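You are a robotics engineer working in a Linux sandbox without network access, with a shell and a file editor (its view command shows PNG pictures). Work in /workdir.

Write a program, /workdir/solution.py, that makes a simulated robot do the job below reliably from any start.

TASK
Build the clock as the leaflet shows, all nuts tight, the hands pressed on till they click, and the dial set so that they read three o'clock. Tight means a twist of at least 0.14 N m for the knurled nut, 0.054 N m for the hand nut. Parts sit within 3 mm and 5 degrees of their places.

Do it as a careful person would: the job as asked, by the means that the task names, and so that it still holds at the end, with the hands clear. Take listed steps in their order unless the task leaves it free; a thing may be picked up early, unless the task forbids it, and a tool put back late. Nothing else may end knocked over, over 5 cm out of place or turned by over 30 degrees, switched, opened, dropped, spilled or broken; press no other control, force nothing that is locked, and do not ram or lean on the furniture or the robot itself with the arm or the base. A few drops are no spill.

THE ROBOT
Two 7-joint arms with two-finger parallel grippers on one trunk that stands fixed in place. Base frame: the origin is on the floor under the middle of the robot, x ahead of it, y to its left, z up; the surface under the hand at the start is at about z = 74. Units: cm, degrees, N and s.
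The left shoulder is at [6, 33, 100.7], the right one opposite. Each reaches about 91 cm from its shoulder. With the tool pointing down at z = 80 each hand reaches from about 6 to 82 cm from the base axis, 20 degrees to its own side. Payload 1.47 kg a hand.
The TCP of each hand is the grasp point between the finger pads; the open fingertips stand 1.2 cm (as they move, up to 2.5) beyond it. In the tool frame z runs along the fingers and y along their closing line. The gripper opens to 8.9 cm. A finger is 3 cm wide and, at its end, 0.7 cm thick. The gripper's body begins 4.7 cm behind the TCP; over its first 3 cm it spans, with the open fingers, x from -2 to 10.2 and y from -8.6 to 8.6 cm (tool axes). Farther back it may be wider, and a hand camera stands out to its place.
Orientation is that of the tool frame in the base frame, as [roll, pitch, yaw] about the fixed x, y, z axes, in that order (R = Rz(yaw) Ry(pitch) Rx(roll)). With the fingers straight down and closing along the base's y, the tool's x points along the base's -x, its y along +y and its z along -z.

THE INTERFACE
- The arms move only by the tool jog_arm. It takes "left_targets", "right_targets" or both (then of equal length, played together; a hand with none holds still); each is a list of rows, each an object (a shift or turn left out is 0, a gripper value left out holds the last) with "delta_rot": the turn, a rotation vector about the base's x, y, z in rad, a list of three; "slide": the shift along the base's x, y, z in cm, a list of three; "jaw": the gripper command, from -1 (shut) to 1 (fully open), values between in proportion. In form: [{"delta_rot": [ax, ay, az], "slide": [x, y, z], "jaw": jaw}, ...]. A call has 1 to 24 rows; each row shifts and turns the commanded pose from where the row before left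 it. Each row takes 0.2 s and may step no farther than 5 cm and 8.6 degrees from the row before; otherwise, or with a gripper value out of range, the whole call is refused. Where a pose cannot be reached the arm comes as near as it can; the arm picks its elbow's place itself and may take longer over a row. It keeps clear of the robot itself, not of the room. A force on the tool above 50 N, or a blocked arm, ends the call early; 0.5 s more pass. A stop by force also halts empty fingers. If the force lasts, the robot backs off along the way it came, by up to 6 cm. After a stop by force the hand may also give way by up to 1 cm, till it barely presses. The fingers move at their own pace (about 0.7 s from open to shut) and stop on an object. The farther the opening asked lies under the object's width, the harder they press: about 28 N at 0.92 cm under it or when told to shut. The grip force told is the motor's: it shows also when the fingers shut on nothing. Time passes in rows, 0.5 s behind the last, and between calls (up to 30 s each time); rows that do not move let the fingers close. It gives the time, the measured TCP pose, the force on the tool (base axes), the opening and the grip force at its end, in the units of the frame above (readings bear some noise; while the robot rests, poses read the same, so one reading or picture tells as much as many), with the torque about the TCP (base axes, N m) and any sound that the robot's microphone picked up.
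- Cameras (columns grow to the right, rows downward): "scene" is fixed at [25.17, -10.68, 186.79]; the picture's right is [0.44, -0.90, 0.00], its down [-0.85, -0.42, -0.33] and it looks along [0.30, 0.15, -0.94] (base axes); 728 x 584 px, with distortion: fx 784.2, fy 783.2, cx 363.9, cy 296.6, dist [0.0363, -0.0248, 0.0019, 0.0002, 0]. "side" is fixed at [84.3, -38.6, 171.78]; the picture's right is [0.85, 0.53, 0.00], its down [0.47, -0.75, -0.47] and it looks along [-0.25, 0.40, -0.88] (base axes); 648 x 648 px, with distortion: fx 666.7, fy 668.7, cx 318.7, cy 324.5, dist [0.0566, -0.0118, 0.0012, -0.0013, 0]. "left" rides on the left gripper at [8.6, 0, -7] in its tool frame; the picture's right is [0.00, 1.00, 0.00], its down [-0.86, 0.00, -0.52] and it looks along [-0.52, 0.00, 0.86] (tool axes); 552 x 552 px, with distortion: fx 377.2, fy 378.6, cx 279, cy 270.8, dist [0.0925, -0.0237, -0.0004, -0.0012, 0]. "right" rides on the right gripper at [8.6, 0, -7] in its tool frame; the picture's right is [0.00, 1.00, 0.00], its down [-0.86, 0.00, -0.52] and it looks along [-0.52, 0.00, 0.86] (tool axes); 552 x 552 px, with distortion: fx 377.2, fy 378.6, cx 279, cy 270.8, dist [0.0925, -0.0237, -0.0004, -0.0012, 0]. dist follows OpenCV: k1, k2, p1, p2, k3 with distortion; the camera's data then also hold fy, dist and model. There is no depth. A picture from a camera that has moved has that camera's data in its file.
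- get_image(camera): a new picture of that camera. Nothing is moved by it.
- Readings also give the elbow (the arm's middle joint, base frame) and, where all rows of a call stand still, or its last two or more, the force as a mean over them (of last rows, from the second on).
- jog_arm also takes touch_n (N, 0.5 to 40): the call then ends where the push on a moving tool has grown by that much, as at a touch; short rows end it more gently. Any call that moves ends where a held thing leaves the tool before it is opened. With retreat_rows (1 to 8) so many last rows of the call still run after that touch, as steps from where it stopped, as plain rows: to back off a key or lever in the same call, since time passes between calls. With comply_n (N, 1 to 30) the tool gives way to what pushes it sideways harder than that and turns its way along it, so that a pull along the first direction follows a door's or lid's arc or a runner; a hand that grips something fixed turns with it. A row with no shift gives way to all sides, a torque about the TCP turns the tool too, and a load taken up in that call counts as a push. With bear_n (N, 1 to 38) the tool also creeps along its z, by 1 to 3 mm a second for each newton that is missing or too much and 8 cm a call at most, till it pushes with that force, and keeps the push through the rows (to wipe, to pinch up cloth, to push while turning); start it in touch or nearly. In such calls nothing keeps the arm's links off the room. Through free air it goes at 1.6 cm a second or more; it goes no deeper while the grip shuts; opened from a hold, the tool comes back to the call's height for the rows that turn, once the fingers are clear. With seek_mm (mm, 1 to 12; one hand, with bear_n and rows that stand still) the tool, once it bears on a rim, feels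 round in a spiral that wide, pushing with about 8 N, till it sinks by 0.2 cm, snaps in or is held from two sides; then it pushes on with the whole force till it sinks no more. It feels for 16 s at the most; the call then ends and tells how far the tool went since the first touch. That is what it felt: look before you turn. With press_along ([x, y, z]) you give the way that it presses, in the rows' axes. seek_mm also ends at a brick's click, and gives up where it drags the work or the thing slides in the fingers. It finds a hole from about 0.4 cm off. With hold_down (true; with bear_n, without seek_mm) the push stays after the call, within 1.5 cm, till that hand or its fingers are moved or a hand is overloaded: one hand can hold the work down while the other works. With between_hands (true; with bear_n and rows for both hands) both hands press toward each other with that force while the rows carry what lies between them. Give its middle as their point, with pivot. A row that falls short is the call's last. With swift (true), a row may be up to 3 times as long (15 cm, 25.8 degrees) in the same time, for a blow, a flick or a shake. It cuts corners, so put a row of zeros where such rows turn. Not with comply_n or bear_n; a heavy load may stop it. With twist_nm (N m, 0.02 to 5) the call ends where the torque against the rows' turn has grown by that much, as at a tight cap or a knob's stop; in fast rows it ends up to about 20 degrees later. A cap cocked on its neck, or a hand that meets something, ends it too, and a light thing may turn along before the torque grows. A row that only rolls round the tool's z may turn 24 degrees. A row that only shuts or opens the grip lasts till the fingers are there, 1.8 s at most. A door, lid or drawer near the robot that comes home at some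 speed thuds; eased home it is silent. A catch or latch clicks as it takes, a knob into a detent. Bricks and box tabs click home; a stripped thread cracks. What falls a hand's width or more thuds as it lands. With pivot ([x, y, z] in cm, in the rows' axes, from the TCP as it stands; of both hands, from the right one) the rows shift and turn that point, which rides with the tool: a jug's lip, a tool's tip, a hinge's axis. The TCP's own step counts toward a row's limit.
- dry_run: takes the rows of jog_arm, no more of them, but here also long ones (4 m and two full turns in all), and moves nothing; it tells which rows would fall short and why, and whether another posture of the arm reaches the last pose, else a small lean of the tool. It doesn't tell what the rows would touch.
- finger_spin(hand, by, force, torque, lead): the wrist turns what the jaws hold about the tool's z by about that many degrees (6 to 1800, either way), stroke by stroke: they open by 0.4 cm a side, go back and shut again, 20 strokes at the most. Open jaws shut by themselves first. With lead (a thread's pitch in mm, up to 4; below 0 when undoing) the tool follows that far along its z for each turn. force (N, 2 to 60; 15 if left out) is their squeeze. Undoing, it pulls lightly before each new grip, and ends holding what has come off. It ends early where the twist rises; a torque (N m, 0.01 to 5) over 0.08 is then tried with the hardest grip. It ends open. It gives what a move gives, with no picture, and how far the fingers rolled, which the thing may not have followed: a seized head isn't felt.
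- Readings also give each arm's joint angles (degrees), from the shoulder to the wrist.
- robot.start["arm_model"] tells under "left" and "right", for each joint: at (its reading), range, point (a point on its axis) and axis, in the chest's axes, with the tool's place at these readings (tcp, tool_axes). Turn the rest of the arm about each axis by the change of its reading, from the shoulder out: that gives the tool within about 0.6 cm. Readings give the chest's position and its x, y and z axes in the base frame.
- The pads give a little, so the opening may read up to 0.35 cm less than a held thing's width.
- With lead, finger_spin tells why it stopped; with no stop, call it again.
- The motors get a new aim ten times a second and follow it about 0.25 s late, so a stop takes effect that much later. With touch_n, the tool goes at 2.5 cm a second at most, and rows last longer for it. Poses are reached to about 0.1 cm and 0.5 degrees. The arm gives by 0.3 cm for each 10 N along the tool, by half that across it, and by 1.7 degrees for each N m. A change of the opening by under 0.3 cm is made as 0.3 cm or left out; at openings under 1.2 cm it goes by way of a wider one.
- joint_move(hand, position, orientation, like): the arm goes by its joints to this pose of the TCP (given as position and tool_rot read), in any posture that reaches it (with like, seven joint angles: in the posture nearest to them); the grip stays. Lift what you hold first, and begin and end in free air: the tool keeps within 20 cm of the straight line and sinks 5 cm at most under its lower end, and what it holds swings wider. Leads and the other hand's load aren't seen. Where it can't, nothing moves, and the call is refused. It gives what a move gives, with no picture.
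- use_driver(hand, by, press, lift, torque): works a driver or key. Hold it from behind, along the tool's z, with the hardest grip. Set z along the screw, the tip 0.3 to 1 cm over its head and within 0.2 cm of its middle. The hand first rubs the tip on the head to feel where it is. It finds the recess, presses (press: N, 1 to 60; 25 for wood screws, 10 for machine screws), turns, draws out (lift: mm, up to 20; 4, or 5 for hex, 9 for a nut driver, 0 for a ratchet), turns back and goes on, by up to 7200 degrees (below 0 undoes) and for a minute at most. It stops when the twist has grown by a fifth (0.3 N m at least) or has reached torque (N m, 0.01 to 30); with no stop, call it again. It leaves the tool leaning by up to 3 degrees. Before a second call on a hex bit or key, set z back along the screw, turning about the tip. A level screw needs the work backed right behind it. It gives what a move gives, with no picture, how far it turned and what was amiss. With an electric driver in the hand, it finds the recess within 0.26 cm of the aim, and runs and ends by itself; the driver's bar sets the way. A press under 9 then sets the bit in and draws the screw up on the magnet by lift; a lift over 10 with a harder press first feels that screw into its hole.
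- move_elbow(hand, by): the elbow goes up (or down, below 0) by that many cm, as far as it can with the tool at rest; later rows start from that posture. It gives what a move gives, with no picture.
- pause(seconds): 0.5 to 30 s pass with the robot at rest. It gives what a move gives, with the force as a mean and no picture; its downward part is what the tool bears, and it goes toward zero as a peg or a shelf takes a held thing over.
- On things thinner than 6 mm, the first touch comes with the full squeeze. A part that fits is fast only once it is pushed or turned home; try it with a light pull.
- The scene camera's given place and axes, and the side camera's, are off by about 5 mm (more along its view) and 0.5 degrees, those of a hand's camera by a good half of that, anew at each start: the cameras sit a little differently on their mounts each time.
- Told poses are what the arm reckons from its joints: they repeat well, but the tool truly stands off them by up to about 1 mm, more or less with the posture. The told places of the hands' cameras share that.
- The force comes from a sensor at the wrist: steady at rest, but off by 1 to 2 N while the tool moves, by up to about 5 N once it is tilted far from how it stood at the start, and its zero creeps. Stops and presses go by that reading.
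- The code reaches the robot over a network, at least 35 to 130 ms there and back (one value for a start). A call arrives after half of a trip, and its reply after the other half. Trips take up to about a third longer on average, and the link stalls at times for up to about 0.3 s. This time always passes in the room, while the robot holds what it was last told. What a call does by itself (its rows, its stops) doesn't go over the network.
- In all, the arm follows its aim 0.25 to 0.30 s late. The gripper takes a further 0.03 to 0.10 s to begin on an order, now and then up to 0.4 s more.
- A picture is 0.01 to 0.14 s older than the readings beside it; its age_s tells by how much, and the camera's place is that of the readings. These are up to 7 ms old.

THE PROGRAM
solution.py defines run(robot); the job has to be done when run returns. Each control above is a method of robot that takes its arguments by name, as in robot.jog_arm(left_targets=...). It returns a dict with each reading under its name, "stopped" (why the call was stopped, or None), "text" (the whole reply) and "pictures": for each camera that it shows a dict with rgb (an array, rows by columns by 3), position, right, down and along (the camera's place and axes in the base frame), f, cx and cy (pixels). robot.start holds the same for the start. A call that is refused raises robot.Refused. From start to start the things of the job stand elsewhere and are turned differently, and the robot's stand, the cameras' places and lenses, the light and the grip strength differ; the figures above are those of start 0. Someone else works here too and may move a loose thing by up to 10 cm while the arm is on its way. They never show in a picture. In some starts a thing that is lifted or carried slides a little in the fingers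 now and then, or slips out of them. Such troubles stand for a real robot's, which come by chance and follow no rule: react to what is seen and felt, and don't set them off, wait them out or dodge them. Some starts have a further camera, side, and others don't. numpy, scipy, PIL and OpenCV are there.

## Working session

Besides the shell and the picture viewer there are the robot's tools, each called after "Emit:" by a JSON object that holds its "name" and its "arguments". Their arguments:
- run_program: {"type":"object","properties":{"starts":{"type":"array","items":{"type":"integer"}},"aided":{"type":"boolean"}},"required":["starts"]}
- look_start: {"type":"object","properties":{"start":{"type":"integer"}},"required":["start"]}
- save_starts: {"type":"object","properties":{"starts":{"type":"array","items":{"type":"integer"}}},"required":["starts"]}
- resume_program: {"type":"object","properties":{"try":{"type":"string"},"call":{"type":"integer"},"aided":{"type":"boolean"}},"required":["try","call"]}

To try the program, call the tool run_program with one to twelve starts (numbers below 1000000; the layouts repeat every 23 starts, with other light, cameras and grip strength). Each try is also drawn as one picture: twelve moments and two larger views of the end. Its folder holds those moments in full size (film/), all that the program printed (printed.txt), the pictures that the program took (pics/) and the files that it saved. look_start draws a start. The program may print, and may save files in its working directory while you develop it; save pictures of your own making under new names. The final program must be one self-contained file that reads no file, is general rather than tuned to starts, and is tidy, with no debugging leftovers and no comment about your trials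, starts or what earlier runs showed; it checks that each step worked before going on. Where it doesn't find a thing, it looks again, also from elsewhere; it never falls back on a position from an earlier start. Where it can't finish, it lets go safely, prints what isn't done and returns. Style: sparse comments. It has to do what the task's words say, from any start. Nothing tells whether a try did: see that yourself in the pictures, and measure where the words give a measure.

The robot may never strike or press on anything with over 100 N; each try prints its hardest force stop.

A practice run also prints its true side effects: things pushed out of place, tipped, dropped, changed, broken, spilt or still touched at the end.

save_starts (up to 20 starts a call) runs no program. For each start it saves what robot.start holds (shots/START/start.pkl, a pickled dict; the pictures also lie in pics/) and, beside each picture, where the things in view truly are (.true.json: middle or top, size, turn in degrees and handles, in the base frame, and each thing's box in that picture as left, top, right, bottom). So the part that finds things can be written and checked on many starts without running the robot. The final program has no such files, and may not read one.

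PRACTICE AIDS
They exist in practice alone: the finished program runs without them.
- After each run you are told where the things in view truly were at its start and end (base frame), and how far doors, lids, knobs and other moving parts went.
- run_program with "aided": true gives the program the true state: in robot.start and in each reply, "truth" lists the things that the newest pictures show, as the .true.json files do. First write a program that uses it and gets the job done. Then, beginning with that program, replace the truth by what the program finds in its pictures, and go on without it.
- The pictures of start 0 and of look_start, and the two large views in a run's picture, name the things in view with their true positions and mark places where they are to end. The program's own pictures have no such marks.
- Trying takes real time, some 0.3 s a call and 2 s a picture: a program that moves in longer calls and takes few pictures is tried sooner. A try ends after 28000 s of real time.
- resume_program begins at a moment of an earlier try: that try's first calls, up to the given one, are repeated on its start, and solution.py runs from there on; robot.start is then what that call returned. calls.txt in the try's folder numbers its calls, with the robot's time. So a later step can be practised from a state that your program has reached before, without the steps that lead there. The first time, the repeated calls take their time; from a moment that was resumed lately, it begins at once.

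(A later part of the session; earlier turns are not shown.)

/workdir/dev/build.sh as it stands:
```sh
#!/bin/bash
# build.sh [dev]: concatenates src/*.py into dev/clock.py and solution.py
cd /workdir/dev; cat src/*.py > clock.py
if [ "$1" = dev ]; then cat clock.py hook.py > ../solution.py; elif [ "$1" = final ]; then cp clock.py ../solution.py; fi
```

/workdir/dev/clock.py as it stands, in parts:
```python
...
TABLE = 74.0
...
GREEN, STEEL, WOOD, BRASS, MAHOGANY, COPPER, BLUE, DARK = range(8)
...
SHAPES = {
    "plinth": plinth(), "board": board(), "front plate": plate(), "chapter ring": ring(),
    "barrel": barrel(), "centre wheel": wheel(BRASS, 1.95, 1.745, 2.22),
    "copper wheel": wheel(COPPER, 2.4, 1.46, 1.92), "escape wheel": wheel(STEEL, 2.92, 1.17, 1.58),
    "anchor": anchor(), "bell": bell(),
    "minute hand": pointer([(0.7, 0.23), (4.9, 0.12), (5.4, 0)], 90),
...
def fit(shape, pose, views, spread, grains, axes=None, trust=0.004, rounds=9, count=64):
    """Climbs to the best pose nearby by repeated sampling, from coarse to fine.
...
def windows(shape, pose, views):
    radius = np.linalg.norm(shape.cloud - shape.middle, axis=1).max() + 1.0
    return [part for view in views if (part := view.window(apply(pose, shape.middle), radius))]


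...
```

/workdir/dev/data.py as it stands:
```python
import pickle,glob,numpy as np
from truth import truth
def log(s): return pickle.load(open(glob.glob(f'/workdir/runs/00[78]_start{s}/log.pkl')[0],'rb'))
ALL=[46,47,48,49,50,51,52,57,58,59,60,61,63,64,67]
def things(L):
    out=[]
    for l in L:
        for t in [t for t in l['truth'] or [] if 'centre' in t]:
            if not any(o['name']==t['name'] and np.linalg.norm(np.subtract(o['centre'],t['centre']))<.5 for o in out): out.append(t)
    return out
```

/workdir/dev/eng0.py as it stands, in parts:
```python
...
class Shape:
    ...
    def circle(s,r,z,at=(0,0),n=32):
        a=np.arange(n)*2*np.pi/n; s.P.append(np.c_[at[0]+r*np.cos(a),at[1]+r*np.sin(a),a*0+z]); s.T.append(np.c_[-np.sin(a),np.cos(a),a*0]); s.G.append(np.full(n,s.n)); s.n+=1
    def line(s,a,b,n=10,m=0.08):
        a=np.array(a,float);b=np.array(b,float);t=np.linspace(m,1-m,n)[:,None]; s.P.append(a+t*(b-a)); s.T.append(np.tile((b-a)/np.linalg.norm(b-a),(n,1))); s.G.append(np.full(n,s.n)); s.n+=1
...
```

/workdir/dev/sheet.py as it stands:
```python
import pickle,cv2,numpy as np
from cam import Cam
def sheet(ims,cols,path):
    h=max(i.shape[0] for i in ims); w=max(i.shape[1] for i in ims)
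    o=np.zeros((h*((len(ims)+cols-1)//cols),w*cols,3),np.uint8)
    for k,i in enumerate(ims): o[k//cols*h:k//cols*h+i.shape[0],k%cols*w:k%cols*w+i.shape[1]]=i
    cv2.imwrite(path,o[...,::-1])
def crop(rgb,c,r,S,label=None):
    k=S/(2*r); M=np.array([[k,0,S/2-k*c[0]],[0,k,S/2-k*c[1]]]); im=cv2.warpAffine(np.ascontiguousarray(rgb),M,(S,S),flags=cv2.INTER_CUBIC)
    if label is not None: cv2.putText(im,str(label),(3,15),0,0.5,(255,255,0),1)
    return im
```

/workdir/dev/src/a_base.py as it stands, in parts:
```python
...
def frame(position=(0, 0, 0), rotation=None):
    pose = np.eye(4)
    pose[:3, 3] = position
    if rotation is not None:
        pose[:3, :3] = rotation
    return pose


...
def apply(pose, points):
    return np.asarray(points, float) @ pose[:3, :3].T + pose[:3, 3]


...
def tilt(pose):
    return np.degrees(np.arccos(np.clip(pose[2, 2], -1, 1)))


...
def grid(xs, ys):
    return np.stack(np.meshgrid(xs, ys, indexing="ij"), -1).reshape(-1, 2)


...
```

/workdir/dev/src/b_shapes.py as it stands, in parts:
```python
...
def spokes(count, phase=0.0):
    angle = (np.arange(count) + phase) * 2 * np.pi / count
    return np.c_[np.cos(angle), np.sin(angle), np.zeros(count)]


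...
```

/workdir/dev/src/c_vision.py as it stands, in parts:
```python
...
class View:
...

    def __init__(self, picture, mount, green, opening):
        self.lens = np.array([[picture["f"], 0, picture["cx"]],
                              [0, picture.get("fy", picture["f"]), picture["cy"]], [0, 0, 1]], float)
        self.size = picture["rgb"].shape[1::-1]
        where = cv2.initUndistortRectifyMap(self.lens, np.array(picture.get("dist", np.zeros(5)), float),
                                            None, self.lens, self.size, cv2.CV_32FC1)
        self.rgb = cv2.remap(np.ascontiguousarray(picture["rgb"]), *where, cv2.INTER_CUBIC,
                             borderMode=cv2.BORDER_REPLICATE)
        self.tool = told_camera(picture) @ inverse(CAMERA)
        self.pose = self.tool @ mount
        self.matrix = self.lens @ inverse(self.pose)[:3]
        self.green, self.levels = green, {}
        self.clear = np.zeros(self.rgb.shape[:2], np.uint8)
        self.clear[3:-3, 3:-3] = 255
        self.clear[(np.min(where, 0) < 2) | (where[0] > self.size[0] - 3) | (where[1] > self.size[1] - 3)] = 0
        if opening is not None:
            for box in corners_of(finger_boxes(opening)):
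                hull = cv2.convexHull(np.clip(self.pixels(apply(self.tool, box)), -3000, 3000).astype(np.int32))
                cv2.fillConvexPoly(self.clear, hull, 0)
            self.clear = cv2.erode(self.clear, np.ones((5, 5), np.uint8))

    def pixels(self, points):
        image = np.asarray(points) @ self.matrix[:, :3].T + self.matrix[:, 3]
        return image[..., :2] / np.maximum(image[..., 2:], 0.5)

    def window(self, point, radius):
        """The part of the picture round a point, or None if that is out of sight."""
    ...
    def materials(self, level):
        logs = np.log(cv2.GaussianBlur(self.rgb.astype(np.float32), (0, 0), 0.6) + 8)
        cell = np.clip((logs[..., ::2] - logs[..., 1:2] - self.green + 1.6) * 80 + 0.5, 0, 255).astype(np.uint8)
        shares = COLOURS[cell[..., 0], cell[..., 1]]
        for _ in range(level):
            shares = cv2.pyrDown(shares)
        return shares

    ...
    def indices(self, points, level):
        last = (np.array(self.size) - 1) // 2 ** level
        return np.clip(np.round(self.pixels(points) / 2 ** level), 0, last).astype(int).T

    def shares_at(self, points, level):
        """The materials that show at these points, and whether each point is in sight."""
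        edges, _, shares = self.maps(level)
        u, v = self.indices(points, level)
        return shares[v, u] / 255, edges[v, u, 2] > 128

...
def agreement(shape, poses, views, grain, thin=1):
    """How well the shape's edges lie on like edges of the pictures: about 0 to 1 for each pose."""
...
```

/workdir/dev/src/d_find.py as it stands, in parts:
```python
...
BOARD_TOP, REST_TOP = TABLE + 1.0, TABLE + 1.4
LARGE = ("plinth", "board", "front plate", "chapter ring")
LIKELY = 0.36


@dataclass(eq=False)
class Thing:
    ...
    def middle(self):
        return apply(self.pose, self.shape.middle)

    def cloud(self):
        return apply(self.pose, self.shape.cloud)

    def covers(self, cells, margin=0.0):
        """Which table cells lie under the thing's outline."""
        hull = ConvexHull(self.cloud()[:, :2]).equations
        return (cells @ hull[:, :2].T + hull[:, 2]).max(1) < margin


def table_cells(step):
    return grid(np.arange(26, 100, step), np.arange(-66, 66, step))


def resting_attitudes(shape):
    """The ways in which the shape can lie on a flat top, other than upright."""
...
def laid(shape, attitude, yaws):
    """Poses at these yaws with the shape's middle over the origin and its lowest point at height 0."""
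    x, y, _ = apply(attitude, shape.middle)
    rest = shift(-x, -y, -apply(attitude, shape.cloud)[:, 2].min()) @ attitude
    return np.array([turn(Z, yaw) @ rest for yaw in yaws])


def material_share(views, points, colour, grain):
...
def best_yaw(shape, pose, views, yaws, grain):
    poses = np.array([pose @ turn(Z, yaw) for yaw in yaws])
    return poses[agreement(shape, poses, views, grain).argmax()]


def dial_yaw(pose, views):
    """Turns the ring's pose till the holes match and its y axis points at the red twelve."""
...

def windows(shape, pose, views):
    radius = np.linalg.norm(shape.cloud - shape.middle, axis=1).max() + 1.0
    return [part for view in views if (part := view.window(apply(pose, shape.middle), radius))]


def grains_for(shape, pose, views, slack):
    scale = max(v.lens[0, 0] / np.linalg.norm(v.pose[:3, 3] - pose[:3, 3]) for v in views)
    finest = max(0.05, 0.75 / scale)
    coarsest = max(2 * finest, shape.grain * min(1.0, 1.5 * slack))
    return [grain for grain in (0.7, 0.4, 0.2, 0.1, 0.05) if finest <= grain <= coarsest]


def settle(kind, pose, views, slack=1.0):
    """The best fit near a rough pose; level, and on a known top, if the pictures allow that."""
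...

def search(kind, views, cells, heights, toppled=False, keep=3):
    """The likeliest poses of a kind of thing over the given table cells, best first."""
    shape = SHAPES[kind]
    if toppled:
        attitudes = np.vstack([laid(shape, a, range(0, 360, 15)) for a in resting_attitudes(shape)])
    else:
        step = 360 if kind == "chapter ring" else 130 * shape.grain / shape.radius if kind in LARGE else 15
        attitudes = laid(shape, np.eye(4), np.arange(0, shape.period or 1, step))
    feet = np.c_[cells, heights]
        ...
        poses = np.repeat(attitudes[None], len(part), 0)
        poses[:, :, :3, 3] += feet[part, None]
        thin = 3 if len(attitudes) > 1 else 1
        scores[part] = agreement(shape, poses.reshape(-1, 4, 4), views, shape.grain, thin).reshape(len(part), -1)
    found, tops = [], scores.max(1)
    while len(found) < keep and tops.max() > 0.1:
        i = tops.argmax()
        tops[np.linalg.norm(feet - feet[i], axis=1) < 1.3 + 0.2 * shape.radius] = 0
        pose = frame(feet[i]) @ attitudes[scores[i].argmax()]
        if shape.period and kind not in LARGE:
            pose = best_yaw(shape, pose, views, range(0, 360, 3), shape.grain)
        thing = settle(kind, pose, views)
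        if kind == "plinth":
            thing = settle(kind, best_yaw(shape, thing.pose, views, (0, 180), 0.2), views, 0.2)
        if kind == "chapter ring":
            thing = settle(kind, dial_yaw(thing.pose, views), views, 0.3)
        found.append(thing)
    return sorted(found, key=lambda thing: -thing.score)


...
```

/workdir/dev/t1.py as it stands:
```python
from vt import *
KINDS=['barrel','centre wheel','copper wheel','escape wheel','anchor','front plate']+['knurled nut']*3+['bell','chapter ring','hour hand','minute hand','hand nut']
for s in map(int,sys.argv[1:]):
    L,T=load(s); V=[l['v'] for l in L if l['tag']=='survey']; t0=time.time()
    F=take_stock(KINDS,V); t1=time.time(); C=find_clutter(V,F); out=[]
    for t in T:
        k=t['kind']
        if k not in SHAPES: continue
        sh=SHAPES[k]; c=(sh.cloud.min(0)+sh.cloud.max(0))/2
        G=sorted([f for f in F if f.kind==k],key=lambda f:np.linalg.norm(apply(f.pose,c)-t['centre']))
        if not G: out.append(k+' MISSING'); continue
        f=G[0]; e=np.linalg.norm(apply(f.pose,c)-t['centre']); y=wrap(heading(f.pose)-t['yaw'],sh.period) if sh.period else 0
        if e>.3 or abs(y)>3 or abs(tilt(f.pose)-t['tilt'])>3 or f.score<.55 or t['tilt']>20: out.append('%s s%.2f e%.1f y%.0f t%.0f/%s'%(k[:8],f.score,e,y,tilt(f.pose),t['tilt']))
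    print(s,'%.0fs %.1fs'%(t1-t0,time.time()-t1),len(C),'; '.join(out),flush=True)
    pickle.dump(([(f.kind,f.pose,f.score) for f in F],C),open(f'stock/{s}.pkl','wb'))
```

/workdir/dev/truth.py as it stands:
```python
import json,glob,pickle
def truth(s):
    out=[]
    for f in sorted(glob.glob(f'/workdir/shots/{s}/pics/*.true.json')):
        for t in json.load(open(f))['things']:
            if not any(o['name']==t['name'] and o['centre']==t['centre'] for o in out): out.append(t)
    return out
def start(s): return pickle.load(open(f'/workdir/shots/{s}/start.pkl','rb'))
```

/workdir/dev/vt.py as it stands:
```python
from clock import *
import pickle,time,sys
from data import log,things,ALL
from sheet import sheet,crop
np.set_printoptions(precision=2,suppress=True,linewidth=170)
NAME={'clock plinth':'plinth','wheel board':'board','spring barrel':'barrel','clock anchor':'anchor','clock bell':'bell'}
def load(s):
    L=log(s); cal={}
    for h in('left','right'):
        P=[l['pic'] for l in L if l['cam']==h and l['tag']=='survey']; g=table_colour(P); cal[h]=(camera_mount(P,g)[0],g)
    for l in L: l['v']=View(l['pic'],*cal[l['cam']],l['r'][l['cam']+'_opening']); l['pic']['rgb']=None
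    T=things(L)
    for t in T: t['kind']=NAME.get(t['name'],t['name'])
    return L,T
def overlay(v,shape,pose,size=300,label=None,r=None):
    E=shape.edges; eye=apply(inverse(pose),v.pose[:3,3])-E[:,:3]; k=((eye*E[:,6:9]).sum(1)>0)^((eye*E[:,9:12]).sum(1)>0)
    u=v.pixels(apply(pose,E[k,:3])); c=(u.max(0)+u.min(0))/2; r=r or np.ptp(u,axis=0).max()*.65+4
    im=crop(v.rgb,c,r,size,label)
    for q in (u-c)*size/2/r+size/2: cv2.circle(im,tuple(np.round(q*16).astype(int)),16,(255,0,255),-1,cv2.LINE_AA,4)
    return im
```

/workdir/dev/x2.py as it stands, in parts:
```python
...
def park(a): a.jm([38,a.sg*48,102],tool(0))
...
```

View /workdir/view/a.png

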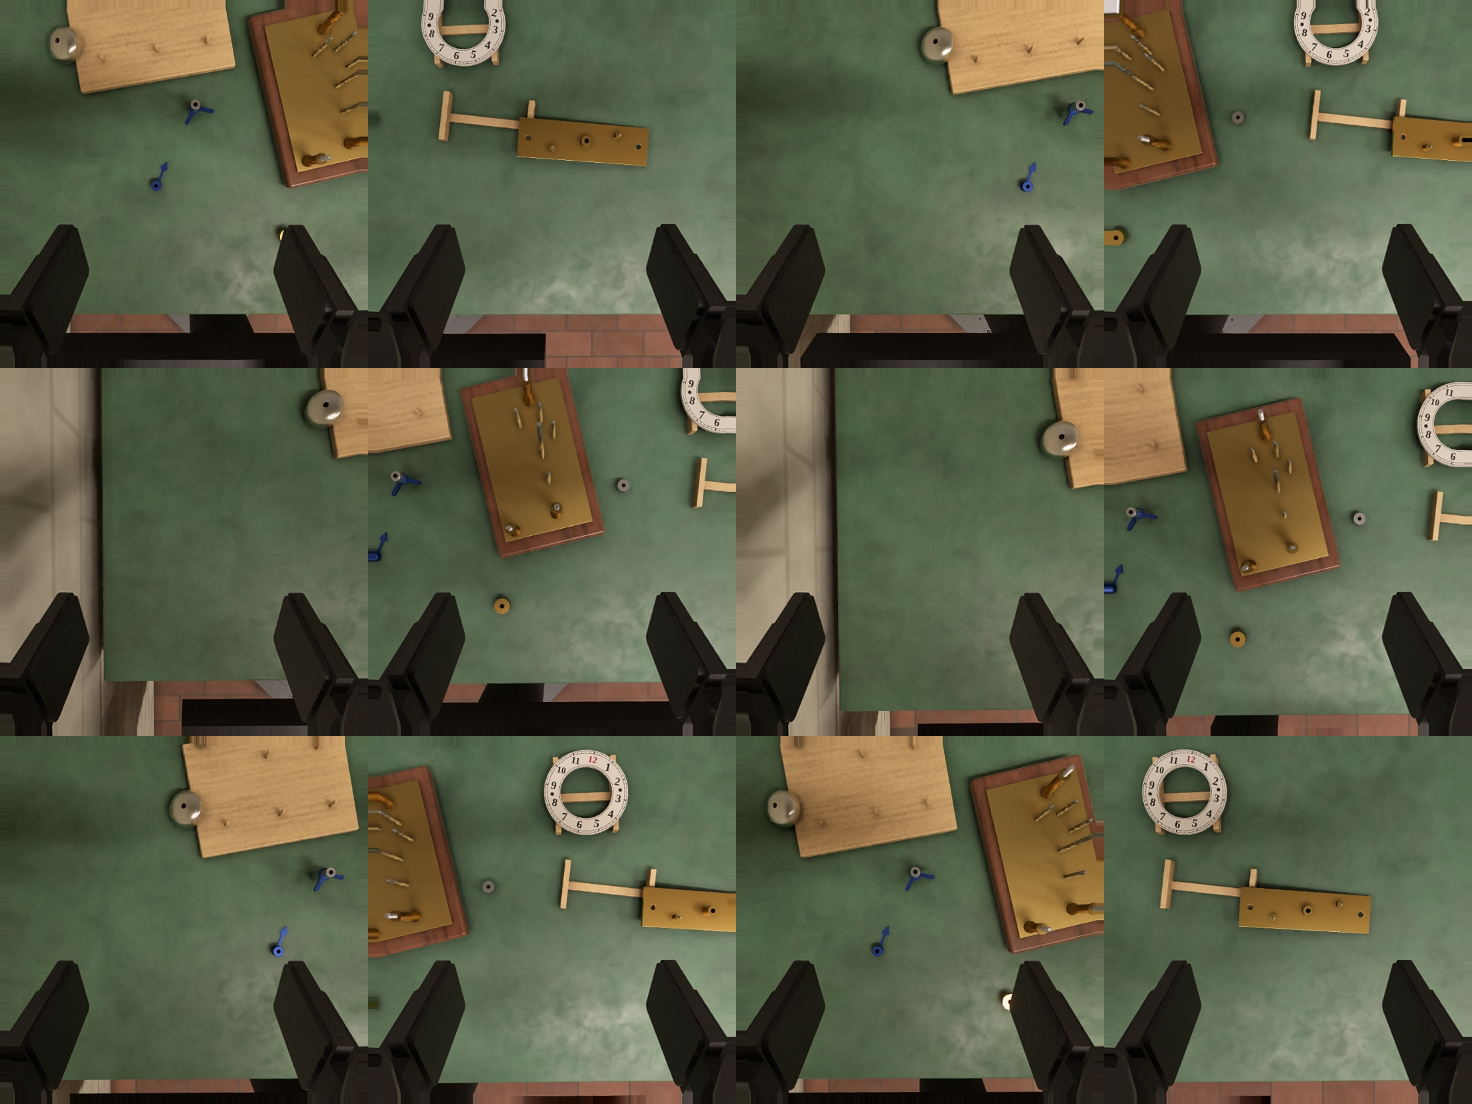

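```bash
cd /workdir/dev && export OMP_NUM_THREADS=1 && python - <<'E'
from data import *
for s in (67,61,46):
    L=[l for l in log(s) if l['tag']=='survey' and l['cam']=='left']
    for l in L:
        r=l['r']; print(s,r['t'],r['left_position'],r['right_position'],r['left_joint angles'],r['right_joint angles'],r['stopped'])
E
head -20 /workdir/runs/008_start67/calls.txt | cut -c1-220
```

```text
67 7.7 [38.21, 9.97, 99.61] [38.22, -47.98, 99.57] [41.8, -31.1, 2.1, 149.6, -30.4, 42.2, 63.2] [-31.9, -43.9, -0.1, 158.8, 24.8, 40.7, -47.2] None
67 10.2 [38.31, 28.94, 99.64] [38.22, -29.08, 99.58] [31.9, -59.1, -20.8, 164.2, -36.6, 47.0, 35.4] [-19.4, -62.2, 27.7, 164.7, 33.9, 45.8, -16.4] None
67 12.9 [38.16, 45.79, 99.4] [38.3, -11.82, 99.63] [19.7, -63.8, -44.1, 158.8, -42.5, 49.1, 5.8] [-17.4, -57.5, 53.4, 150.7, 39.2, 46.2, 8.9] stopped in row 4 (left hand): the arm was blocked; the commanded pose is now the measured one
67 14.3 [42.72, 45.67, 99.27] [43.1, -12.11, 99.45] [26.9, -52.3, -47.8, 153.0, -42.2, 42.4, 8.1] [-25.9, -47.6, 57.0, 145.6, 37.0, 40.3, 7.0] stopped in row 3 (left hand): the arm was blocked; the commanded pose is now the measured one
67 16.8 [42.73, 26.97, 99.22] [42.99, -30.82, 99.64] [34.2, -44.2, -22.3, 157.7, -36.5, 38.9, 37.2] [-25.3, -48.1, 29.4, 158.3, 34.4, 37.9, -20.8] None
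67 18.7 [42.61, 7.91, 99.21] [42.95, -49.83, 99.66] [41.1, -20.5, -0.1, 141.9, -31.6, 39.1, 62.1] [-33.9, -31.4, 4.2, 150.9, 29.2, 36.5, -49.8] None
61 7.8 [38.22, 9.99, 99.54] [38.25, -47.99, 99.56] [41.7, -31.0, 2.1, 149.6, -30.0, 42.2, 62.8] [-31.7, -43.8, -0.3, 158.7, 24.5, 40.9, -47.3] None
61 10.3 [38.25, 28.93, 99.56] [38.27, -29.06, 99.64] [32.1, -59.0, -21.0, 164.2, -36.7, 47.2, 35.5] [-19.1, -61.8, 27.3, 164.5, 33.3, 45.7, -16.4] None
61 12.8 [38.24, 45.48, 99.38] [38.23, -12.37, 99.63] [19.8, -63.6, -43.7, 159.0, -42.2, 49.1, 6.5] [-17.0, -57.7, 52.5, 151.4, 39.1, 46.4, 8.0] stopped in row 4 (left hand): the arm was blocked (forearm on something outside); the commanded pose is now the measured one
61 14.0 [44.14, 45.37, 99.32] [44.34, -12.67, 99.51] [29.2, -48.9, -48.7, 151.2, -41.5, 40.5, 8.9] [-28.6, -45.7, 57.7, 144.3, 37.2, 39.4, 5.1] stopped in row 3 (left hand): the arm was blocked; the commanded pose is now the measured one
61 16.3 [44.11, 26.72, 99.27] [44.28, -31.16, 99.63] [35.7, -40.5, -23.9, 155.2, -36.7, 37.6, 37.5] [-26.7, -44.4, 30.0, 156.4, 34.2, 36.3, -21.7] None
61 17.9 [44.16, 7.67, 99.27] [44.19, -50.28, 99.61] [44.4, -17.8, -4.6, 139.4, -32.8, 38.8, 61.9] [-34.6, -28.2, 5.3, 148.5, 29.7, 35.8, -50.1] None
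46 7.8 [38.25, 9.98, 99.55] [38.21, -47.99, 99.61] [41.0, -31.0, 2.7, 149.6, -29.6, 42.1, 62.5] [-31.6, -43.9, -0.4, 158.7, 24.1, 40.9, -47.0] None
46 10.1 [38.24, 28.92, 99.58] [38.29, -29.1, 99.62] [32.1, -59.1, -20.9, 164.2, -36.6, 47.2, 35.4] [-19.1, -61.8, 27.3, 164.5, 33.2, 45.7, -16.3] None
46 11.6 [38.22, 47.97, 99.57] [38.21, -10.06, 99.48] [22.0, -65.7, -48.5, 156.4, -46.1, 51.4, 5.3] [-18.7, -57.1, 56.2, 148.5, 39.9, 47.0, 10.5] None
46 14.3 [66.29, 47.96, 99.63] [66.19, -10.02, 99.63] [97.0, -31.3, -103.9, 110.0, -39.0, 35.2, 9.6] [-96.7, -34.4, 109.3, 103.5, 33.9, 37.1, 2.3] None
46 16.7 [66.2, 29.22, 99.51] [66.33, -28.79, 99.57] [114.5, -20.6, -105.6, 115.0, -40.8, 33.1, 32.0] [-106.0, -21.2, 105.8, 115.2, 34.5, 31.0, -19.1] None
46 18.4 [66.22, 10.09, 99.55] [66.25, -47.96, 99.59] [152.1, -26.8, -119.3, 101.7, -53.0, 45.7, 56.4] [-137.6, -20.7, 116.1, 109.4, 45.6, 38.0, -46.1] None
1 2.9 s joint_move
2 7.7 s joint_move
3 7.8 s get_image
4 8.0 s get_image
5 10.2 s jog_arm
6 10.3 s get_image
7 10.5 s get_image
8 12.9 s jog_arm
9 13.0 s get_image
10 13.2 s get_image
11 14.3 s jog_arm
12 14.4 s get_image
13 14.5 s get_image
14 16.8 s jog_arm
15 16.9 s get_image
16 17.2 s get_image
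17 18.7 s jog_arm
18 18.8 s get_image
19 18.9 s get_image
20 24.9 s joint_move
```

```bash
cd /workdir/dev && export OMP_NUM_THREADS=1 && cat > t3.py <<'E'
from vt import *
import truth as TR
ims=[]
for s in range(23):
    st=TR.start(s); acc=None
    xs=np.arange(115,-10,-.5); ys=np.arange(90,-90,-.5); P=np.c_[grid(xs,ys),np.full(len(xs)*len(ys),74.)]
    for c in ('scene',):
        p=st['pictures'][c]; R=np.array([p['right'],p['down'],p['along']]); Q=(P-p['position'])@R.T
        u=(Q[:,:2]/Q[:,2:]*p['f']+[p['cx'],p['cy']]).astype(np.float32).reshape(len(xs),len(ys),2)
        im=cv2.remap(np.ascontiguousarray(p['rgb']),u[...,0],u[...,1],cv2.INTER_LINEAR)
    if 'side' in st['pictures']:
        p=st['pictures']['side']; R=np.array([p['right'],p['down'],p['along']]); Q=(P-p['position'])@R.T
        u=(Q[:,:2]/Q[:,2:]*p['f']+[p['cx'],p['cy']]).astype(np.float32).reshape(len(xs),len(ys),2)
        im2=cv2.remap(np.ascontiguousarray(p['rgb']),u[...,0],u[...,1],cv2.INTER_LINEAR); k=im.sum(2)==0; im[k]=im2[k]
    for y in (60,0,-60): cv2.line(im,(int((90-y)*2),0),(int((90-y)*2),250),(255,255,0),1)
    for t in TR.truth(s): cv2.circle(im,(int((90-t['centre'][1])*2),int((115-t['centre'][0])*2)),2,(255,0,255),-1)
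    cv2.putText(im,str(s),(3,15),0,.6,(255,255,0),2); ims.append(im)
sheet(ims,5,'/workdir/view/a.png')
E
python t3.py
```

```text
(no output)
```

View /workdir/view/a.png

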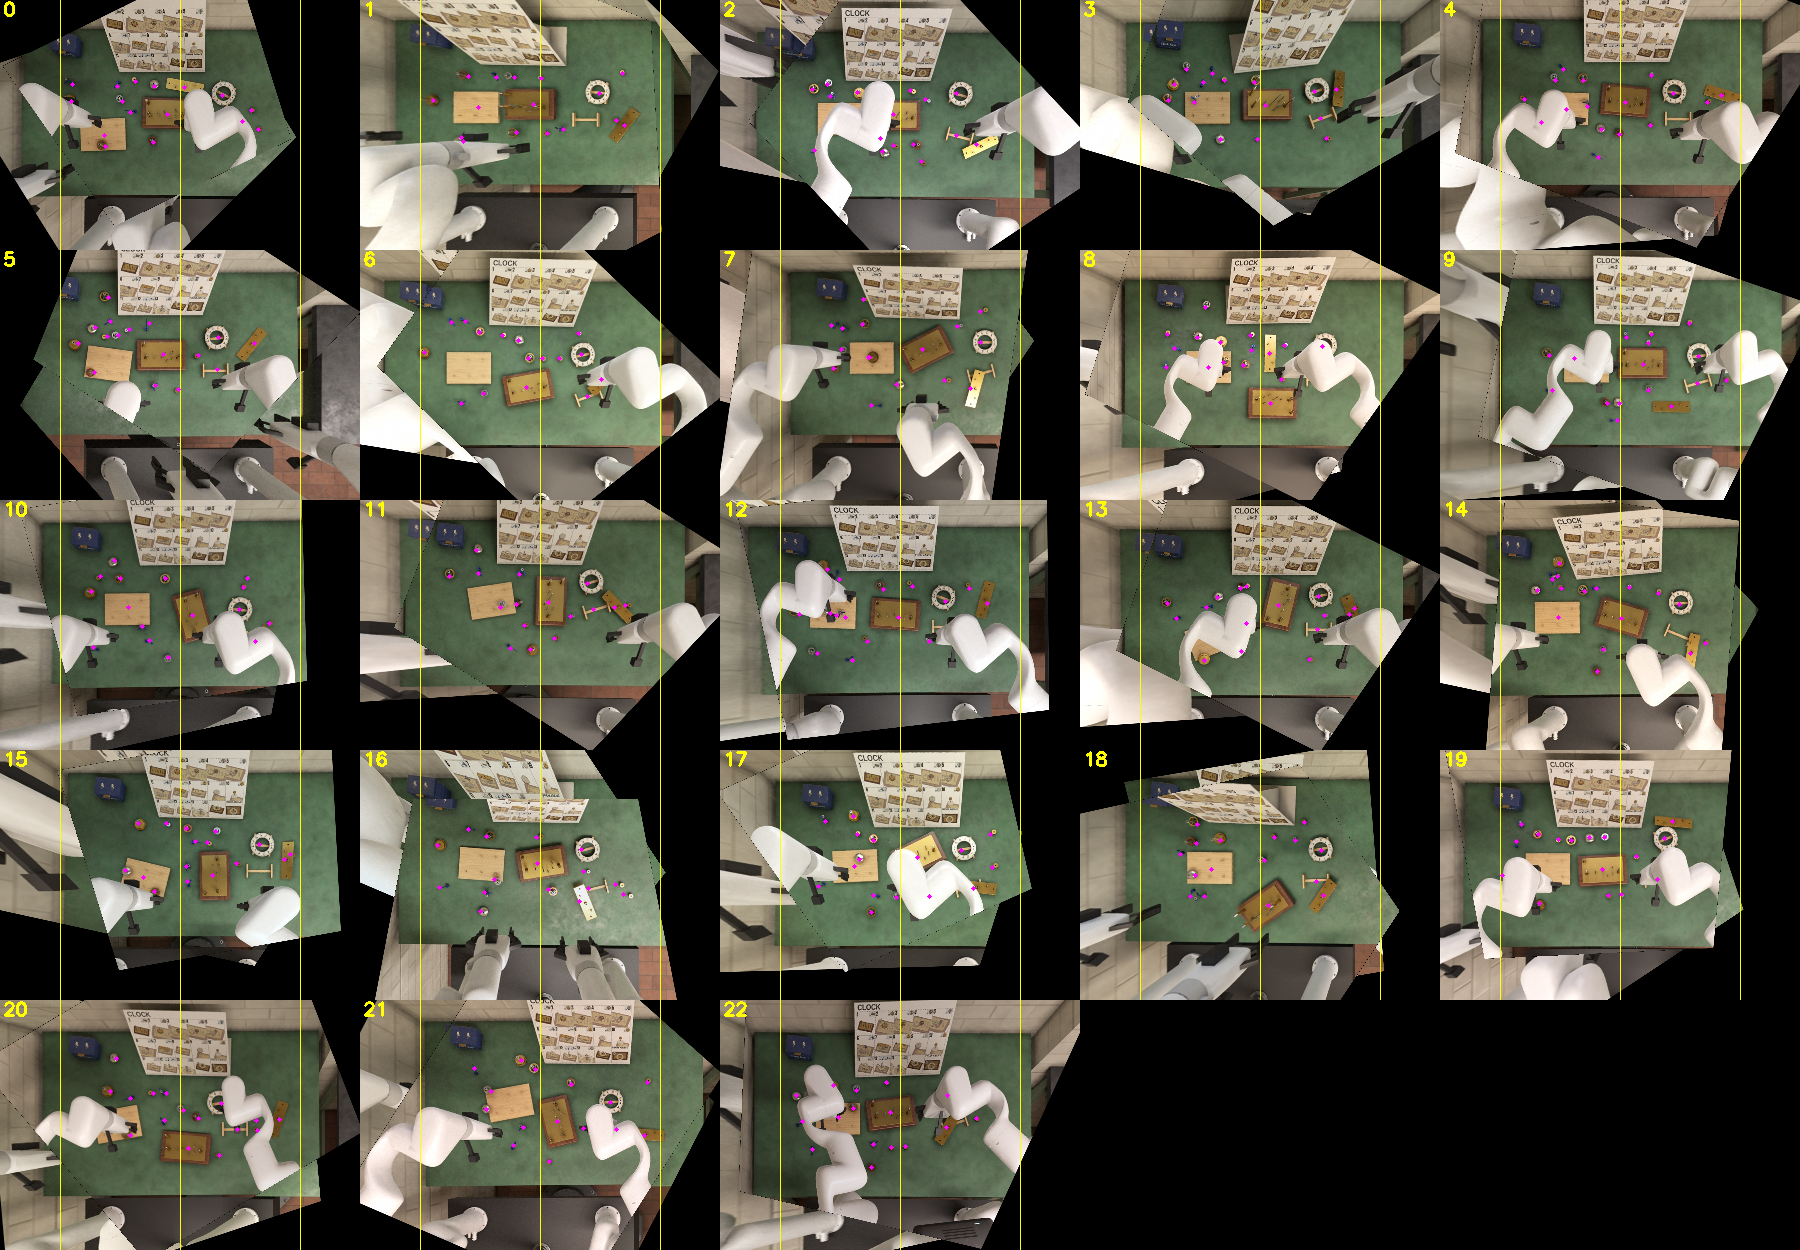

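```bash
cd /workdir/dev && export OMP_NUM_THREADS=1
python - <<'E'
p='/workdir/dev/src/d_find.py'; s=open(p).read()
a=s.index("def search(kind"); 
s=s[:a]+'''def search(kind, views, feet, toppled=False, keep=3):
    """The likeliest poses of a kind of thing that rests on any of these 1 cm squares, best first."""
    shape = SHAPES[kind]
    if toppled:
        attitudes = np.vstack([laid(shape, a, range(0, 360, 18)) for a in resting_attitudes(shape)])
    else:
        step = 360 if kind == "chapter ring" else 130 * shape.grain / shape.radius if kind in LARGE else 15
        attitudes = laid(shape, np.eye(4), np.arange(0, shape.period or 1, step))
    lift = np.mean(attitudes[:, 2, :3] @ shape.middle + attitudes[:, 2, 3])
    probes = spokes(6) * {"chapter ring": 4.7, "plinth": 5, "board": 6, "front plate": 1.8}.get(kind, 0.7)
    if len(feet):
        share = material_share(views, (feet[:, None] + probes + lift * Z).reshape(-1, 3), shape.colour, 0.5)
        feet = feet[share.reshape(-1, 6).mean(1) > (0.5 if kind in LARGE else 0.08)]
    if not len(feet):
        return []
    count = round(0.65 / shape.grain)
    within = (np.arange(count) + 0.5) / count - 0.5
    feet = (feet[:, None] + np.c_[grid(within, within), np.zeros(count ** 2)]).reshape(-1, 3)
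    scores = np.zeros((len(feet), len(attitudes)))
    for part in np.array_split(np.arange(len(feet)), scores.size // 20000 + 1):
        poses = np.repeat(attitudes[None], len(part), 0)
        poses[:, :, :3, 3] += feet[part, None]
        thin = 3 if len(attitudes) > 1 else 1
        scores[part] = agreement(shape, poses.reshape(-1, 4, 4), views, shape.grain, thin).reshape(len(part), -1)
    found, tops = [], scores.max(1)
    while len(found) < keep and tops.max() > 0.1:
        i = tops.argmax()
        tops[np.linalg.norm(feet - feet[i], axis=1) < 1.3 + 0.2 * shape.radius] = 0
        poses = [frame(feet[i]) @ attitudes[scores[i].argmax()]]
        if shape.period and kind not in LARGE:
            poses = [best_yaw(shape, poses[0], views, range(0, 360, 3), shape.grain)]
        thing = settle(kind, poses[0], views)
        if kind == "plinth":
            thing = settle(kind, best_yaw(shape, thing.pose, views, (0, 180), 0.2), views, 0.2)
        if kind == "chapter ring":
            thing = settle(kind, dial_yaw(thing.pose, views), views, 0.3)
        found.append(thing)
    return sorted(found, key=lambda thing: -thing.score)


def footholds(kind, large, cells=CELLS):
    """Where a kind of thing may rest: on the table or the board, but not under another large thing."""
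    for thing in large:
        if thing.kind not in ("board", kind):
            cells = cells[~thing.covers(cells, -0.7)]
    heights = np.full(len(cells), TABLE + 0.7 if kind in LARGE[2:] else TABLE)
    for thing in large:
        if thing.kind == "board" != kind:
            heights[thing.covers(cells)] = BOARD_TOP
    return np.c_[cells, heights]


def assign(kinds, candidates):
    """One candidate for each kind, no two at one spot, with the best sum of scores."""
    spots = []
    for thing in sorted(candidates, key=lambda thing: -thing.score):
        near = [spot for spot in spots if np.linalg.norm((spot[0].middle - thing.middle)[:2])
                < (1.4 if max(tilt(thing.pose), tilt(spot[0].pose)) < 30 else 2.4)]
        if near:
            near[0].append(thing)
        else:
            spots.append([thing])
    best = [[next((t for t in spot if t.kind == kind), None) for spot in spots] for kind in kinds]
    gains = np.array([[max(0, t.score - LIKELY) if t else 0 for t in row] for row in best])
    pairs = zip(*linear_sum_assignment(gains.reshape(len(kinds), len(spots)), maximize=True))
    return [best[row][column] for row, column in pairs if gains[row, column] > 0]


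def take_stock(kinds, views):
    """The plinth, the board and those of the listed parts that the pictures show."""
    large = []
    for kind in LARGE:
        if kind in LARGE[:2] or kind in kinds:
            found = search(kind, views, footholds(kind, large), keep=2)
            large += [thing for thing in found[:1] if thing.score > 0.3]
    cells = CELLS[Ground(views, large).heights < 5]
    small = [kind for kind in kinds if kind not in LARGE]
    candidates = [thing for kind in dict.fromkeys(small)
                  for thing in search(kind, views, footholds(kind, large, cells), keep=3 + small.count(kind))]
    sure = [thing for thing in assign(small, candidates) if thing.score > 0.5]
    for thing in sure:
        cells = cells[np.linalg.norm(cells - thing.middle[:2], axis=1) > 2]
    for kind in dict.fromkeys(small):
        if sum(thing.kind == kind for thing in sure) < small.count(kind):
            candidates += search(kind, views, footholds(kind, large, cells), toppled=True)
    return large + assign(small, candidates)


class Ground:
    """Which table cells are bare, and how high it stands on those that no known thing explains."""

    def __init__(self, views, things):
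        cells = grid(*(np.arange(axis[0], axis[-1] + 1, 0.5) for axis in (CELL_XS, CELL_YS)))
        floor = np.c_[cells, np.full(len(cells), TABLE + 0.3)]
        known = np.vstack([thing.cloud() for thing in things] + [np.zeros((0, 3))])
        bare, strange, blue = np.zeros((3, len(cells)), bool)
        for view in views:
            shares, seen = view.shares_at(floor, 1)
            explained = np.zeros(view.rgb.shape[:2], np.uint8)
            explained[tuple(view.indices(known, 0)[::-1])] = 1
            explained = cv2.dilate(explained, np.ones((11, 11), np.uint8))
            bare |= seen & (shares[:, GREEN] > 0.5)
            strange |= seen & (explained[tuple(view.indices(floor, 0)[::-1])] == 0)
            blue |= seen & (shares[:, BLUE] > 0.5)
        size = 2 * len(CELL_XS), 2 * len(CELL_YS)
        taken = cv2.morphologyEx((strange & ~bare).reshape(size).astype(np.uint8), cv2.MORPH_OPEN, np.ones((2, 2)))
        bulky = cv2.morphologyEx(taken, cv2.MORPH_OPEN, np.ones((15, 15)))
        # Bulky things are taken to rise like a leaning card, blue ones like a box.
        run = np.zeros(size)
        for row in range(1, len(run)):
            run[row] = (run[row - 1] + 0.5) * bulky[row]
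        heights = np.clip(1.8 * run + 10 * bulky * blue.reshape(size), REST_TOP - TABLE, 27) * taken
        self.heights, self.bare = heights[::2, ::2].ravel(), bare.reshape(size)[::2, ::2].ravel()
        low = (taken > bulky).ravel()
        tops = np.c_[CELLS, TABLE + self.heights][bulky[::2, ::2].ravel() > 0]
        posts = tops[(tops[:, :2] % 2 == 0).all(1)]
        sides = [posts[posts[:, 2] > z] * (X + Y) + z * Z for z in TABLE + np.arange(2, 26, 3)]
        self.cloud = np.vstack([np.c_[cells[low], np.full(low.sum(), REST_TOP)], tops, *sides])


'''
s=s.replace('''def table_cells(step):
    return grid(np.arange(26, 100, step), np.arange(-66, 66, step))


''','')
s=s.replace("LIKELY = 0.36\n","LIKELY = 0.36\nCELL_XS, CELL_YS = np.arange(26.0, 100), np.arange(-66.0, 70)\nCELLS = grid(CELL_XS, CELL_YS)\n")
s=s.replace('''        poses = [frame(feet[i]) @ attitudes[scores[i].argmax()]]
        if shape.period and kind not in LARGE:
            poses = [best_yaw(shape, poses[0], views, range(0, 360, 3), shape.grain)]
        thing = settle(kind, poses[0], views)
''','''        pose = frame(feet[i]) @ attitudes[scores[i].argmax()]
        if shape.period and kind not in LARGE:
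            pose = best_yaw(shape, pose, views, range(0, 360, 3), shape.grain)
        thing = settle(kind, pose, views)
''')
open(p,'w').write(s)
E
sed -i 's/C=find_clutter(V,F)/G0=Ground(V,F); C=G0.cloud/; s/for f in F\],C)/for f in F],G0)/' t1.py; ./build.sh;  (python t1.py 46 47 48 49 50 51 52  > o1.txt 2>&1 & python t1.py 57 58 59 60 63 64  > o2.txt 2>&1; wait); cat o1.txt o2.txt
```

```text
46 24s 0.1s 2930 barrel s0.43 e0.1 y0 t0/0; escape w s0.45 e0.1 y0 t0/0; anchor s0.70 e1.1 y0 t0/0; front pl s0.59 e0.4 y-0 t1/0; bell s0.65 e0.3 y0 t5/0
47 15s 0.0s 1692 barrel s0.41 e0.1 y0 t0/0; centre w s0.51 e0.1 y0 t0/0; escape w s0.52 e0.1 y0 t0/0; front pl s0.52 e0.1 y-0 t2/0; hand nut s0.89 e0.3 y0 t4/0; minute h s0.46 e47.0 y-56 t168/0
48 10s 0.1s 2597 barrel s0.54 e0.1 y0 t0/0; centre w s0.53 e0.1 y0 t0/0; escape w s0.52 e0.1 y0 t0/0; front pl s0.34 e0.2 y0 t16/17; bell s0.64 e0.1 y0 t4/0
49 32s 0.0s 2117 plinth s0.51 e0.1 y0 t0/0; barrel s0.52 e0.2 y0 t0/0; centre w s0.49 e0.3 y0 t1/0; escape w s0.46 e0.3 y0 t0/0; bell s0.63 e0.5 y0 t0/0; hand nut s0.66 e0.4 y0 t11/0; knurled  s0.68 e21.4 y0 t0/7
50 32s 0.0s 1653 plinth s0.54 e0.1 y-0 t0/0; barrel s0.50 e0.1 y0 t15/15; centre w s0.53 e0.1 y0 t0/0; copper w s0.41 e0.1 y0 t0/0; escape w s0.47 e0.1 y0 t0/0; bell s0.52 e38.8 y0 t69/0; minute h s0.56 e0.4 y1 t7/0
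51 31s 0.0s 2251 plinth s0.55 e0.1 y-0 t0/0; barrel s0.51 e0.3 y0 t0/0; centre w s0.46 e0.3 y0 t3/0; copper w s0.48 e0.3 y0 t2/0; escape w s0.50 e0.3 y0 t0/0; anchor s0.61 e0.3 y-0 t0/0; bell s0.66 e0.2 y0 t4/0; knurled  s0.70 e0.3 y0 t3/0; hour han s0.76 e0.4 y0 t3/0; board s0.41 e0.0 y-1 t0/0
52 22s 0.0s 3095 plinth s0.54 e0.1 y0 t0/0; barrel s0.42 e0.2 y0 t0/0; centre w s0.47 e0.3 y0 t2/0; copper w s0.64 e0.3 y0 t1/0; escape w s0.50 e0.0 y0 t0/0; front pl s0.50 e0.1 y-1 t5/6; knurled  s0.73 e0.3 y0 t2/0; board s0.50 e0.2 y0 t0/0
57 28s 0.0s 1734 plinth s0.48 e0.2 y0 t0/0; barrel s0.42 e0.5 y0 t0/0; centre w s0.50 e0.2 y0 t0/0; copper wheel MISSING; escape w s0.40 e0.2 y0 t0/0; front pl s0.51 e0.2 y0 t6/7; bell s0.61 e0.3 y0 t8/0; knurled  s0.57 e0.3 y0 t4/0; knurled  s0.54 e0.3 y0 t4/0; hand nut s0.79 e0.4 y0 t3/0; knurled  s0.64 e0.3 y0 t5/0
58 42s 0.1s 2247 plinth s0.46 e0.1 y-0 t0/0; barrel s0.49 e0.1 y0 t0/0; centre w s0.49 e0.1 y0 t0/0; copper w s0.53 e0.0 y0 t0/0; escape w s0.48 e0.1 y0 t0/0; bell s0.67 e23.9 y0 t78/0; knurled  s0.66 e0.3 y0 t15/0
59 36s 0.0s 2562 barrel s0.45 e0.2 y0 t19/20; centre w s0.44 e0.2 y0 t0/0; copper w s0.42 e0.2 y0 t59/59; escape w s0.40 e0.3 y0 t0/0; anchor s0.37 e0.2 y-1 t70/68; front pl s0.52 e0.2 y-0 t13/13; bell s0.63 e0.5 y0 t0/0; knurled  s0.48 e0.2 y0 t13/13
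60 25s 0.1s 2422 plinth s0.41 e0.2 y-1 t0/0; barrel s0.45 e0.3 y0 t2/0; centre w s0.52 e0.3 y0 t0/0; copper w s0.55 e0.6 y0 t0/0; escape wheel MISSING; anchor MISSING; front pl s0.43 e0.2 y0 t10/10; hour han s0.58 e0.3 y1 t2/0; minute h s0.59 e0.3 y1 t0/0; hand nut s0.69 e0.7 y0 t6/0
63 32s 0.0s 3037 plinth s0.53 e0.1 y-1 t0/0; barrel s0.44 e0.2 y0 t0/0; centre w s0.41 e0.2 y0 t0/0; copper w s0.51 e0.2 y0 t0/0; escape wheel MISSING; anchor s0.51 e0.2 y0 t0/0; front pl s0.44 e0.2 y0 t5/5; bell s0.62 e47.7 y0 t80/0; hour han s0.51 e0.3 y113 t168/0; board s0.61 e0.3 y0 t0/0
64 16s 0.0s 2536 barrel s0.53 e0.1 y0 t0/0; centre w s0.50 e0.1 y0 t0/0; escape w s0.43 e0.2 y0 t0/0; front pl s0.54 e0.2 y-0 t8/9; chapter  s0.78 e0.3 y0 t0/0; bell s0.53 e0.1 y0 t6/2; knurled  s0.73 e0.3 y0 t1/0; knurled  s0.67 e39.1 y0 t0/9
```

```bash
cd /workdir/dev && export OMP_NUM_THREADS=1 && ls src && wc -l src/*.py && cat > t3.py <<'E'
from vt import *
for s in map(int,sys.argv[1:]):
    L,T=load(s); S=[l for l in L if l['tag']=='survey']
    for l in S:
        v=l['v']; o=[]
        for t in T:
            if t['kind'] in('knurled nut','hand nut','copper wheel','centre wheel','escape wheel') and t['tilt']==0:
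                sh=SHAPES[t['kind']]; P=frame([*t['centre'][:2],t['foot_top_z'][0]]); W=windows(sh,P,[v])
                if W and np.abs(v.pixels(P[:3,3])-276).max()<230:
                    Q,sc=fit(sh,P,W,(.3,.3,0,0,0,0),(.2,.1))
                    if sc>.4: o.append([*(Q-P)[:2,3],sc])
        if o: print(s,l['cam'][0],v.pose[:2,3].round(),len(o),np.mean(o,0),np.std(o,0)[:2],'age',l['pic'].get('age_s'))
E
python t3.py 60 57
```

```text
a_base.py
b_shapes.py
c_vision.py
d_find.py
   79 src/a_base.py
  271 src/b_shapes.py
  208 src/c_vision.py
  238 src/d_find.py
  796 total
60 l [42. 10.] 2 [ 0.13 -0.18  0.53] [0.01 0.  ] age 0.043
60 r [ 42. -48.] 1 [0.13 0.13 0.66] [0. 0.] age 0.051
60 r [ 42. -29.] 1 [0.14 0.22 0.67] [0. 0.] age 0.033
60 r [ 42. -10.] 1 [-0.06  0.14  0.42] [0. 0.] age 0.032
60 l [70. 48.] 1 [ 0.29 -0.25  0.63] [0. 0.] age 0.022
60 r [ 70. -10.] 2 [0.05 0.13 0.72] [0.04 0.01] age 0.04
60 l [70. 29.] 2 [ 0.22 -0.2   0.55] [0.02 0.01] age 0.044
60 r [ 70. -29.] 1 [0.1  0.12 0.64] [0. 0.] age 0.052
60 l [70. 10.] 3 [ 0.18 -0.18  0.62] [0.01 0.04] age 0.033
57 l [42. 10.] 2 [ 0.1  -0.12  0.65] [0.02 0.02] age 0.025
57 r [ 42. -47.] 1 [0.3  0.01 0.57] [0. 0.] age 0.016
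57 l [42. 29.] 2 [ 0.2  -0.16  0.53] [0.04 0.01] age 0.038
57 r [ 42. -28.] 3 [0.3  0.13 0.65] [0.03 0.09] age 0.019
57 r [ 42. -10.] 3 [0.3  0.19 0.64] [0.04 0.06] age 0.035
57 l [70. 48.] 1 [ 0.09 -0.15  0.49] [0. 0.] age 0.046
57 r [70. -9.] 1 [0.23 0.11 0.65] [0. 0.] age 0.026
57 l [70. 29.] 1 [ 0.08 -0.1   0.45] [0. 0.] age 0.036
57 r [ 70. -28.] 1 [0.17 0.05 0.48] [0. 0.] age 0.039
57 l [70. 10.] 1 [ 0.06 -0.11  0.49] [0. 0.] age 0.019
57 r [ 70. -47.] 1 [0.15 0.04 0.58] [0. 0.] age 0.022
```

```bash
cd /workdir/dev && export OMP_NUM_THREADS=1 && python - <<'E'
p='/workdir/dev/src/c_vision.py'; s=open(p).read()
s=s.replace("def __init__(self, picture, mount, green, opening):","def __init__(self, picture, mount, green, opening, side=None):")
s=s.replace("self.green, self.levels = green, {}","self.green, self.side, self.levels = green, side, {}")
open(p,'w').write(s)
p='/workdir/dev/vt.py'; s=open(p).read()
s=s.replace("l['r'][l['cam']+'_opening'])","l['r'][l['cam']+'_opening'],l['cam'])")
open(p,'w').write(s)
p='/workdir/dev/src/d_find.py'; s=open(p).read()
old=s[s.index("def windows("):s.index("def grains_for(")]
s=s.replace(old,'''def windows(shape, pose, views):
    """The thing's surroundings in the pictures of the one hand that sees it best: two hands disagree a little."""
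    radius = np.linalg.norm(shape.cloud - shape.middle, axis=1).max() + 1.0
    parts = [part for view in views if (part := view.window(apply(pose, shape.middle), radius))]
    sides = [[part for part in parts if part.side == side] for side in ("left", "right")]
    return max(sides, key=lambda side: sum(np.count_nonzero(part.clear) for part in side))


''')
open(p,'w').write(s)
E
./build.sh; cat > t2.py <<'E'
from vt import *
ims=[]
for a in sys.argv[1:]:
    s,k,top=a.split(':'); s=int(s); k=k.replace('_',' ')
    L,T=load(s); V=[l['v'] for l in L if l['tag']=='survey']; sh=SHAPES[k]
    t=[t for t in T if t['kind']==k][0]; c=CELLS[np.linalg.norm(CELLS-t['centre'][:2],axis=1)<3]
    feet=np.c_[c,np.full(len(c),t['foot_top_z'][0])]
    F=search(k,V,feet,toppled=top=='1',keep=1); print(a,t['centre'],t['tilt'],t['foot_top_z'],[(f.middle,round(f.score,2),int(tilt(f.pose))) for f in F])
    P=F[0].pose if F else frame([*t['centre'][:2],74])
    W=sorted(V,key=lambda v:np.linalg.norm(v.pose[:2,3]-P[:2,3]))[:2]
    pal=np.array([[0,160,0],[200,200,200],[230,180,120],[255,220,0],[120,30,20],[255,110,30],[0,0,255]])
    for v in W: ims.append(overlay(v,sh,P,260,a,r=42))
    ims.append(crop((W[0].materials(0)/255@pal).astype(np.uint8),W[0].pixels(apply(P,sh.middle)),42,260))
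sheet(ims,6,'/workdir/view/a.png')
E
python t2.py 58:bell:0 63:bell:0 50:bell:0 57:copper_wheel:1 60:anchor:1 59:anchor:1 63:hour_hand:0 47:minute_hand:0 60:escape_wheel:0 47:barrel:0
```

```text
58:bell:0 [58.3, 35.0, 75.9] 0 [75.0, 76.8] [(array([58.53, 35.09, 76.03]), 0.46, 9)]
63:bell:0 [60.4, 20.4, 75.9] 0 [75.0, 76.8] [(array([60.65, 20.33, 76.  ]), 0.47, 0)]
50:bell:0 [50.3, 9.5, 74.9] 0 [74.0, 75.8] [(array([50.44,  9.5 , 75.1 ]), 0.64, 4)]
57:copper_wheel:1 [62.8, 11.6, 75.7] 64 [72.5, 78.9] []
60:anchor:1 [76.6, 31.5, 75.1] 86 [73.8, 76.4] [(array([76.1 , 33.55, 74.98]), 0.3, 129)]
59:anchor:1 [39.4, 9.2, 74.9] 68 [73.0, 76.8] [(array([39.44,  8.87, 74.54]), 0.34, 60)]
63:hour_hand:0 [42.4, 13.2, 74.5] 0 [74.0, 75.0] [(array([42.15, 11.66, 74.5 ]), 0.67, 0)]
47:minute_hand:0 [46.3, 39.2, 74.5] 0 [74.0, 75.0] [(array([46.83, 39.07, 74.07]), 0.21, 12)]
60:escape_wheel:0 [40.2, 8.3, 76.1] 0 [74.0, 78.2] [(array([40.36,  8.08, 76.92]), 0.45, 0)]
47:barrel:0 [64.6, 53.2, 76.1] 0 [74.0, 78.2] [(array([64.72, 53.2 , 75.4 ]), 0.41, 0)]
```

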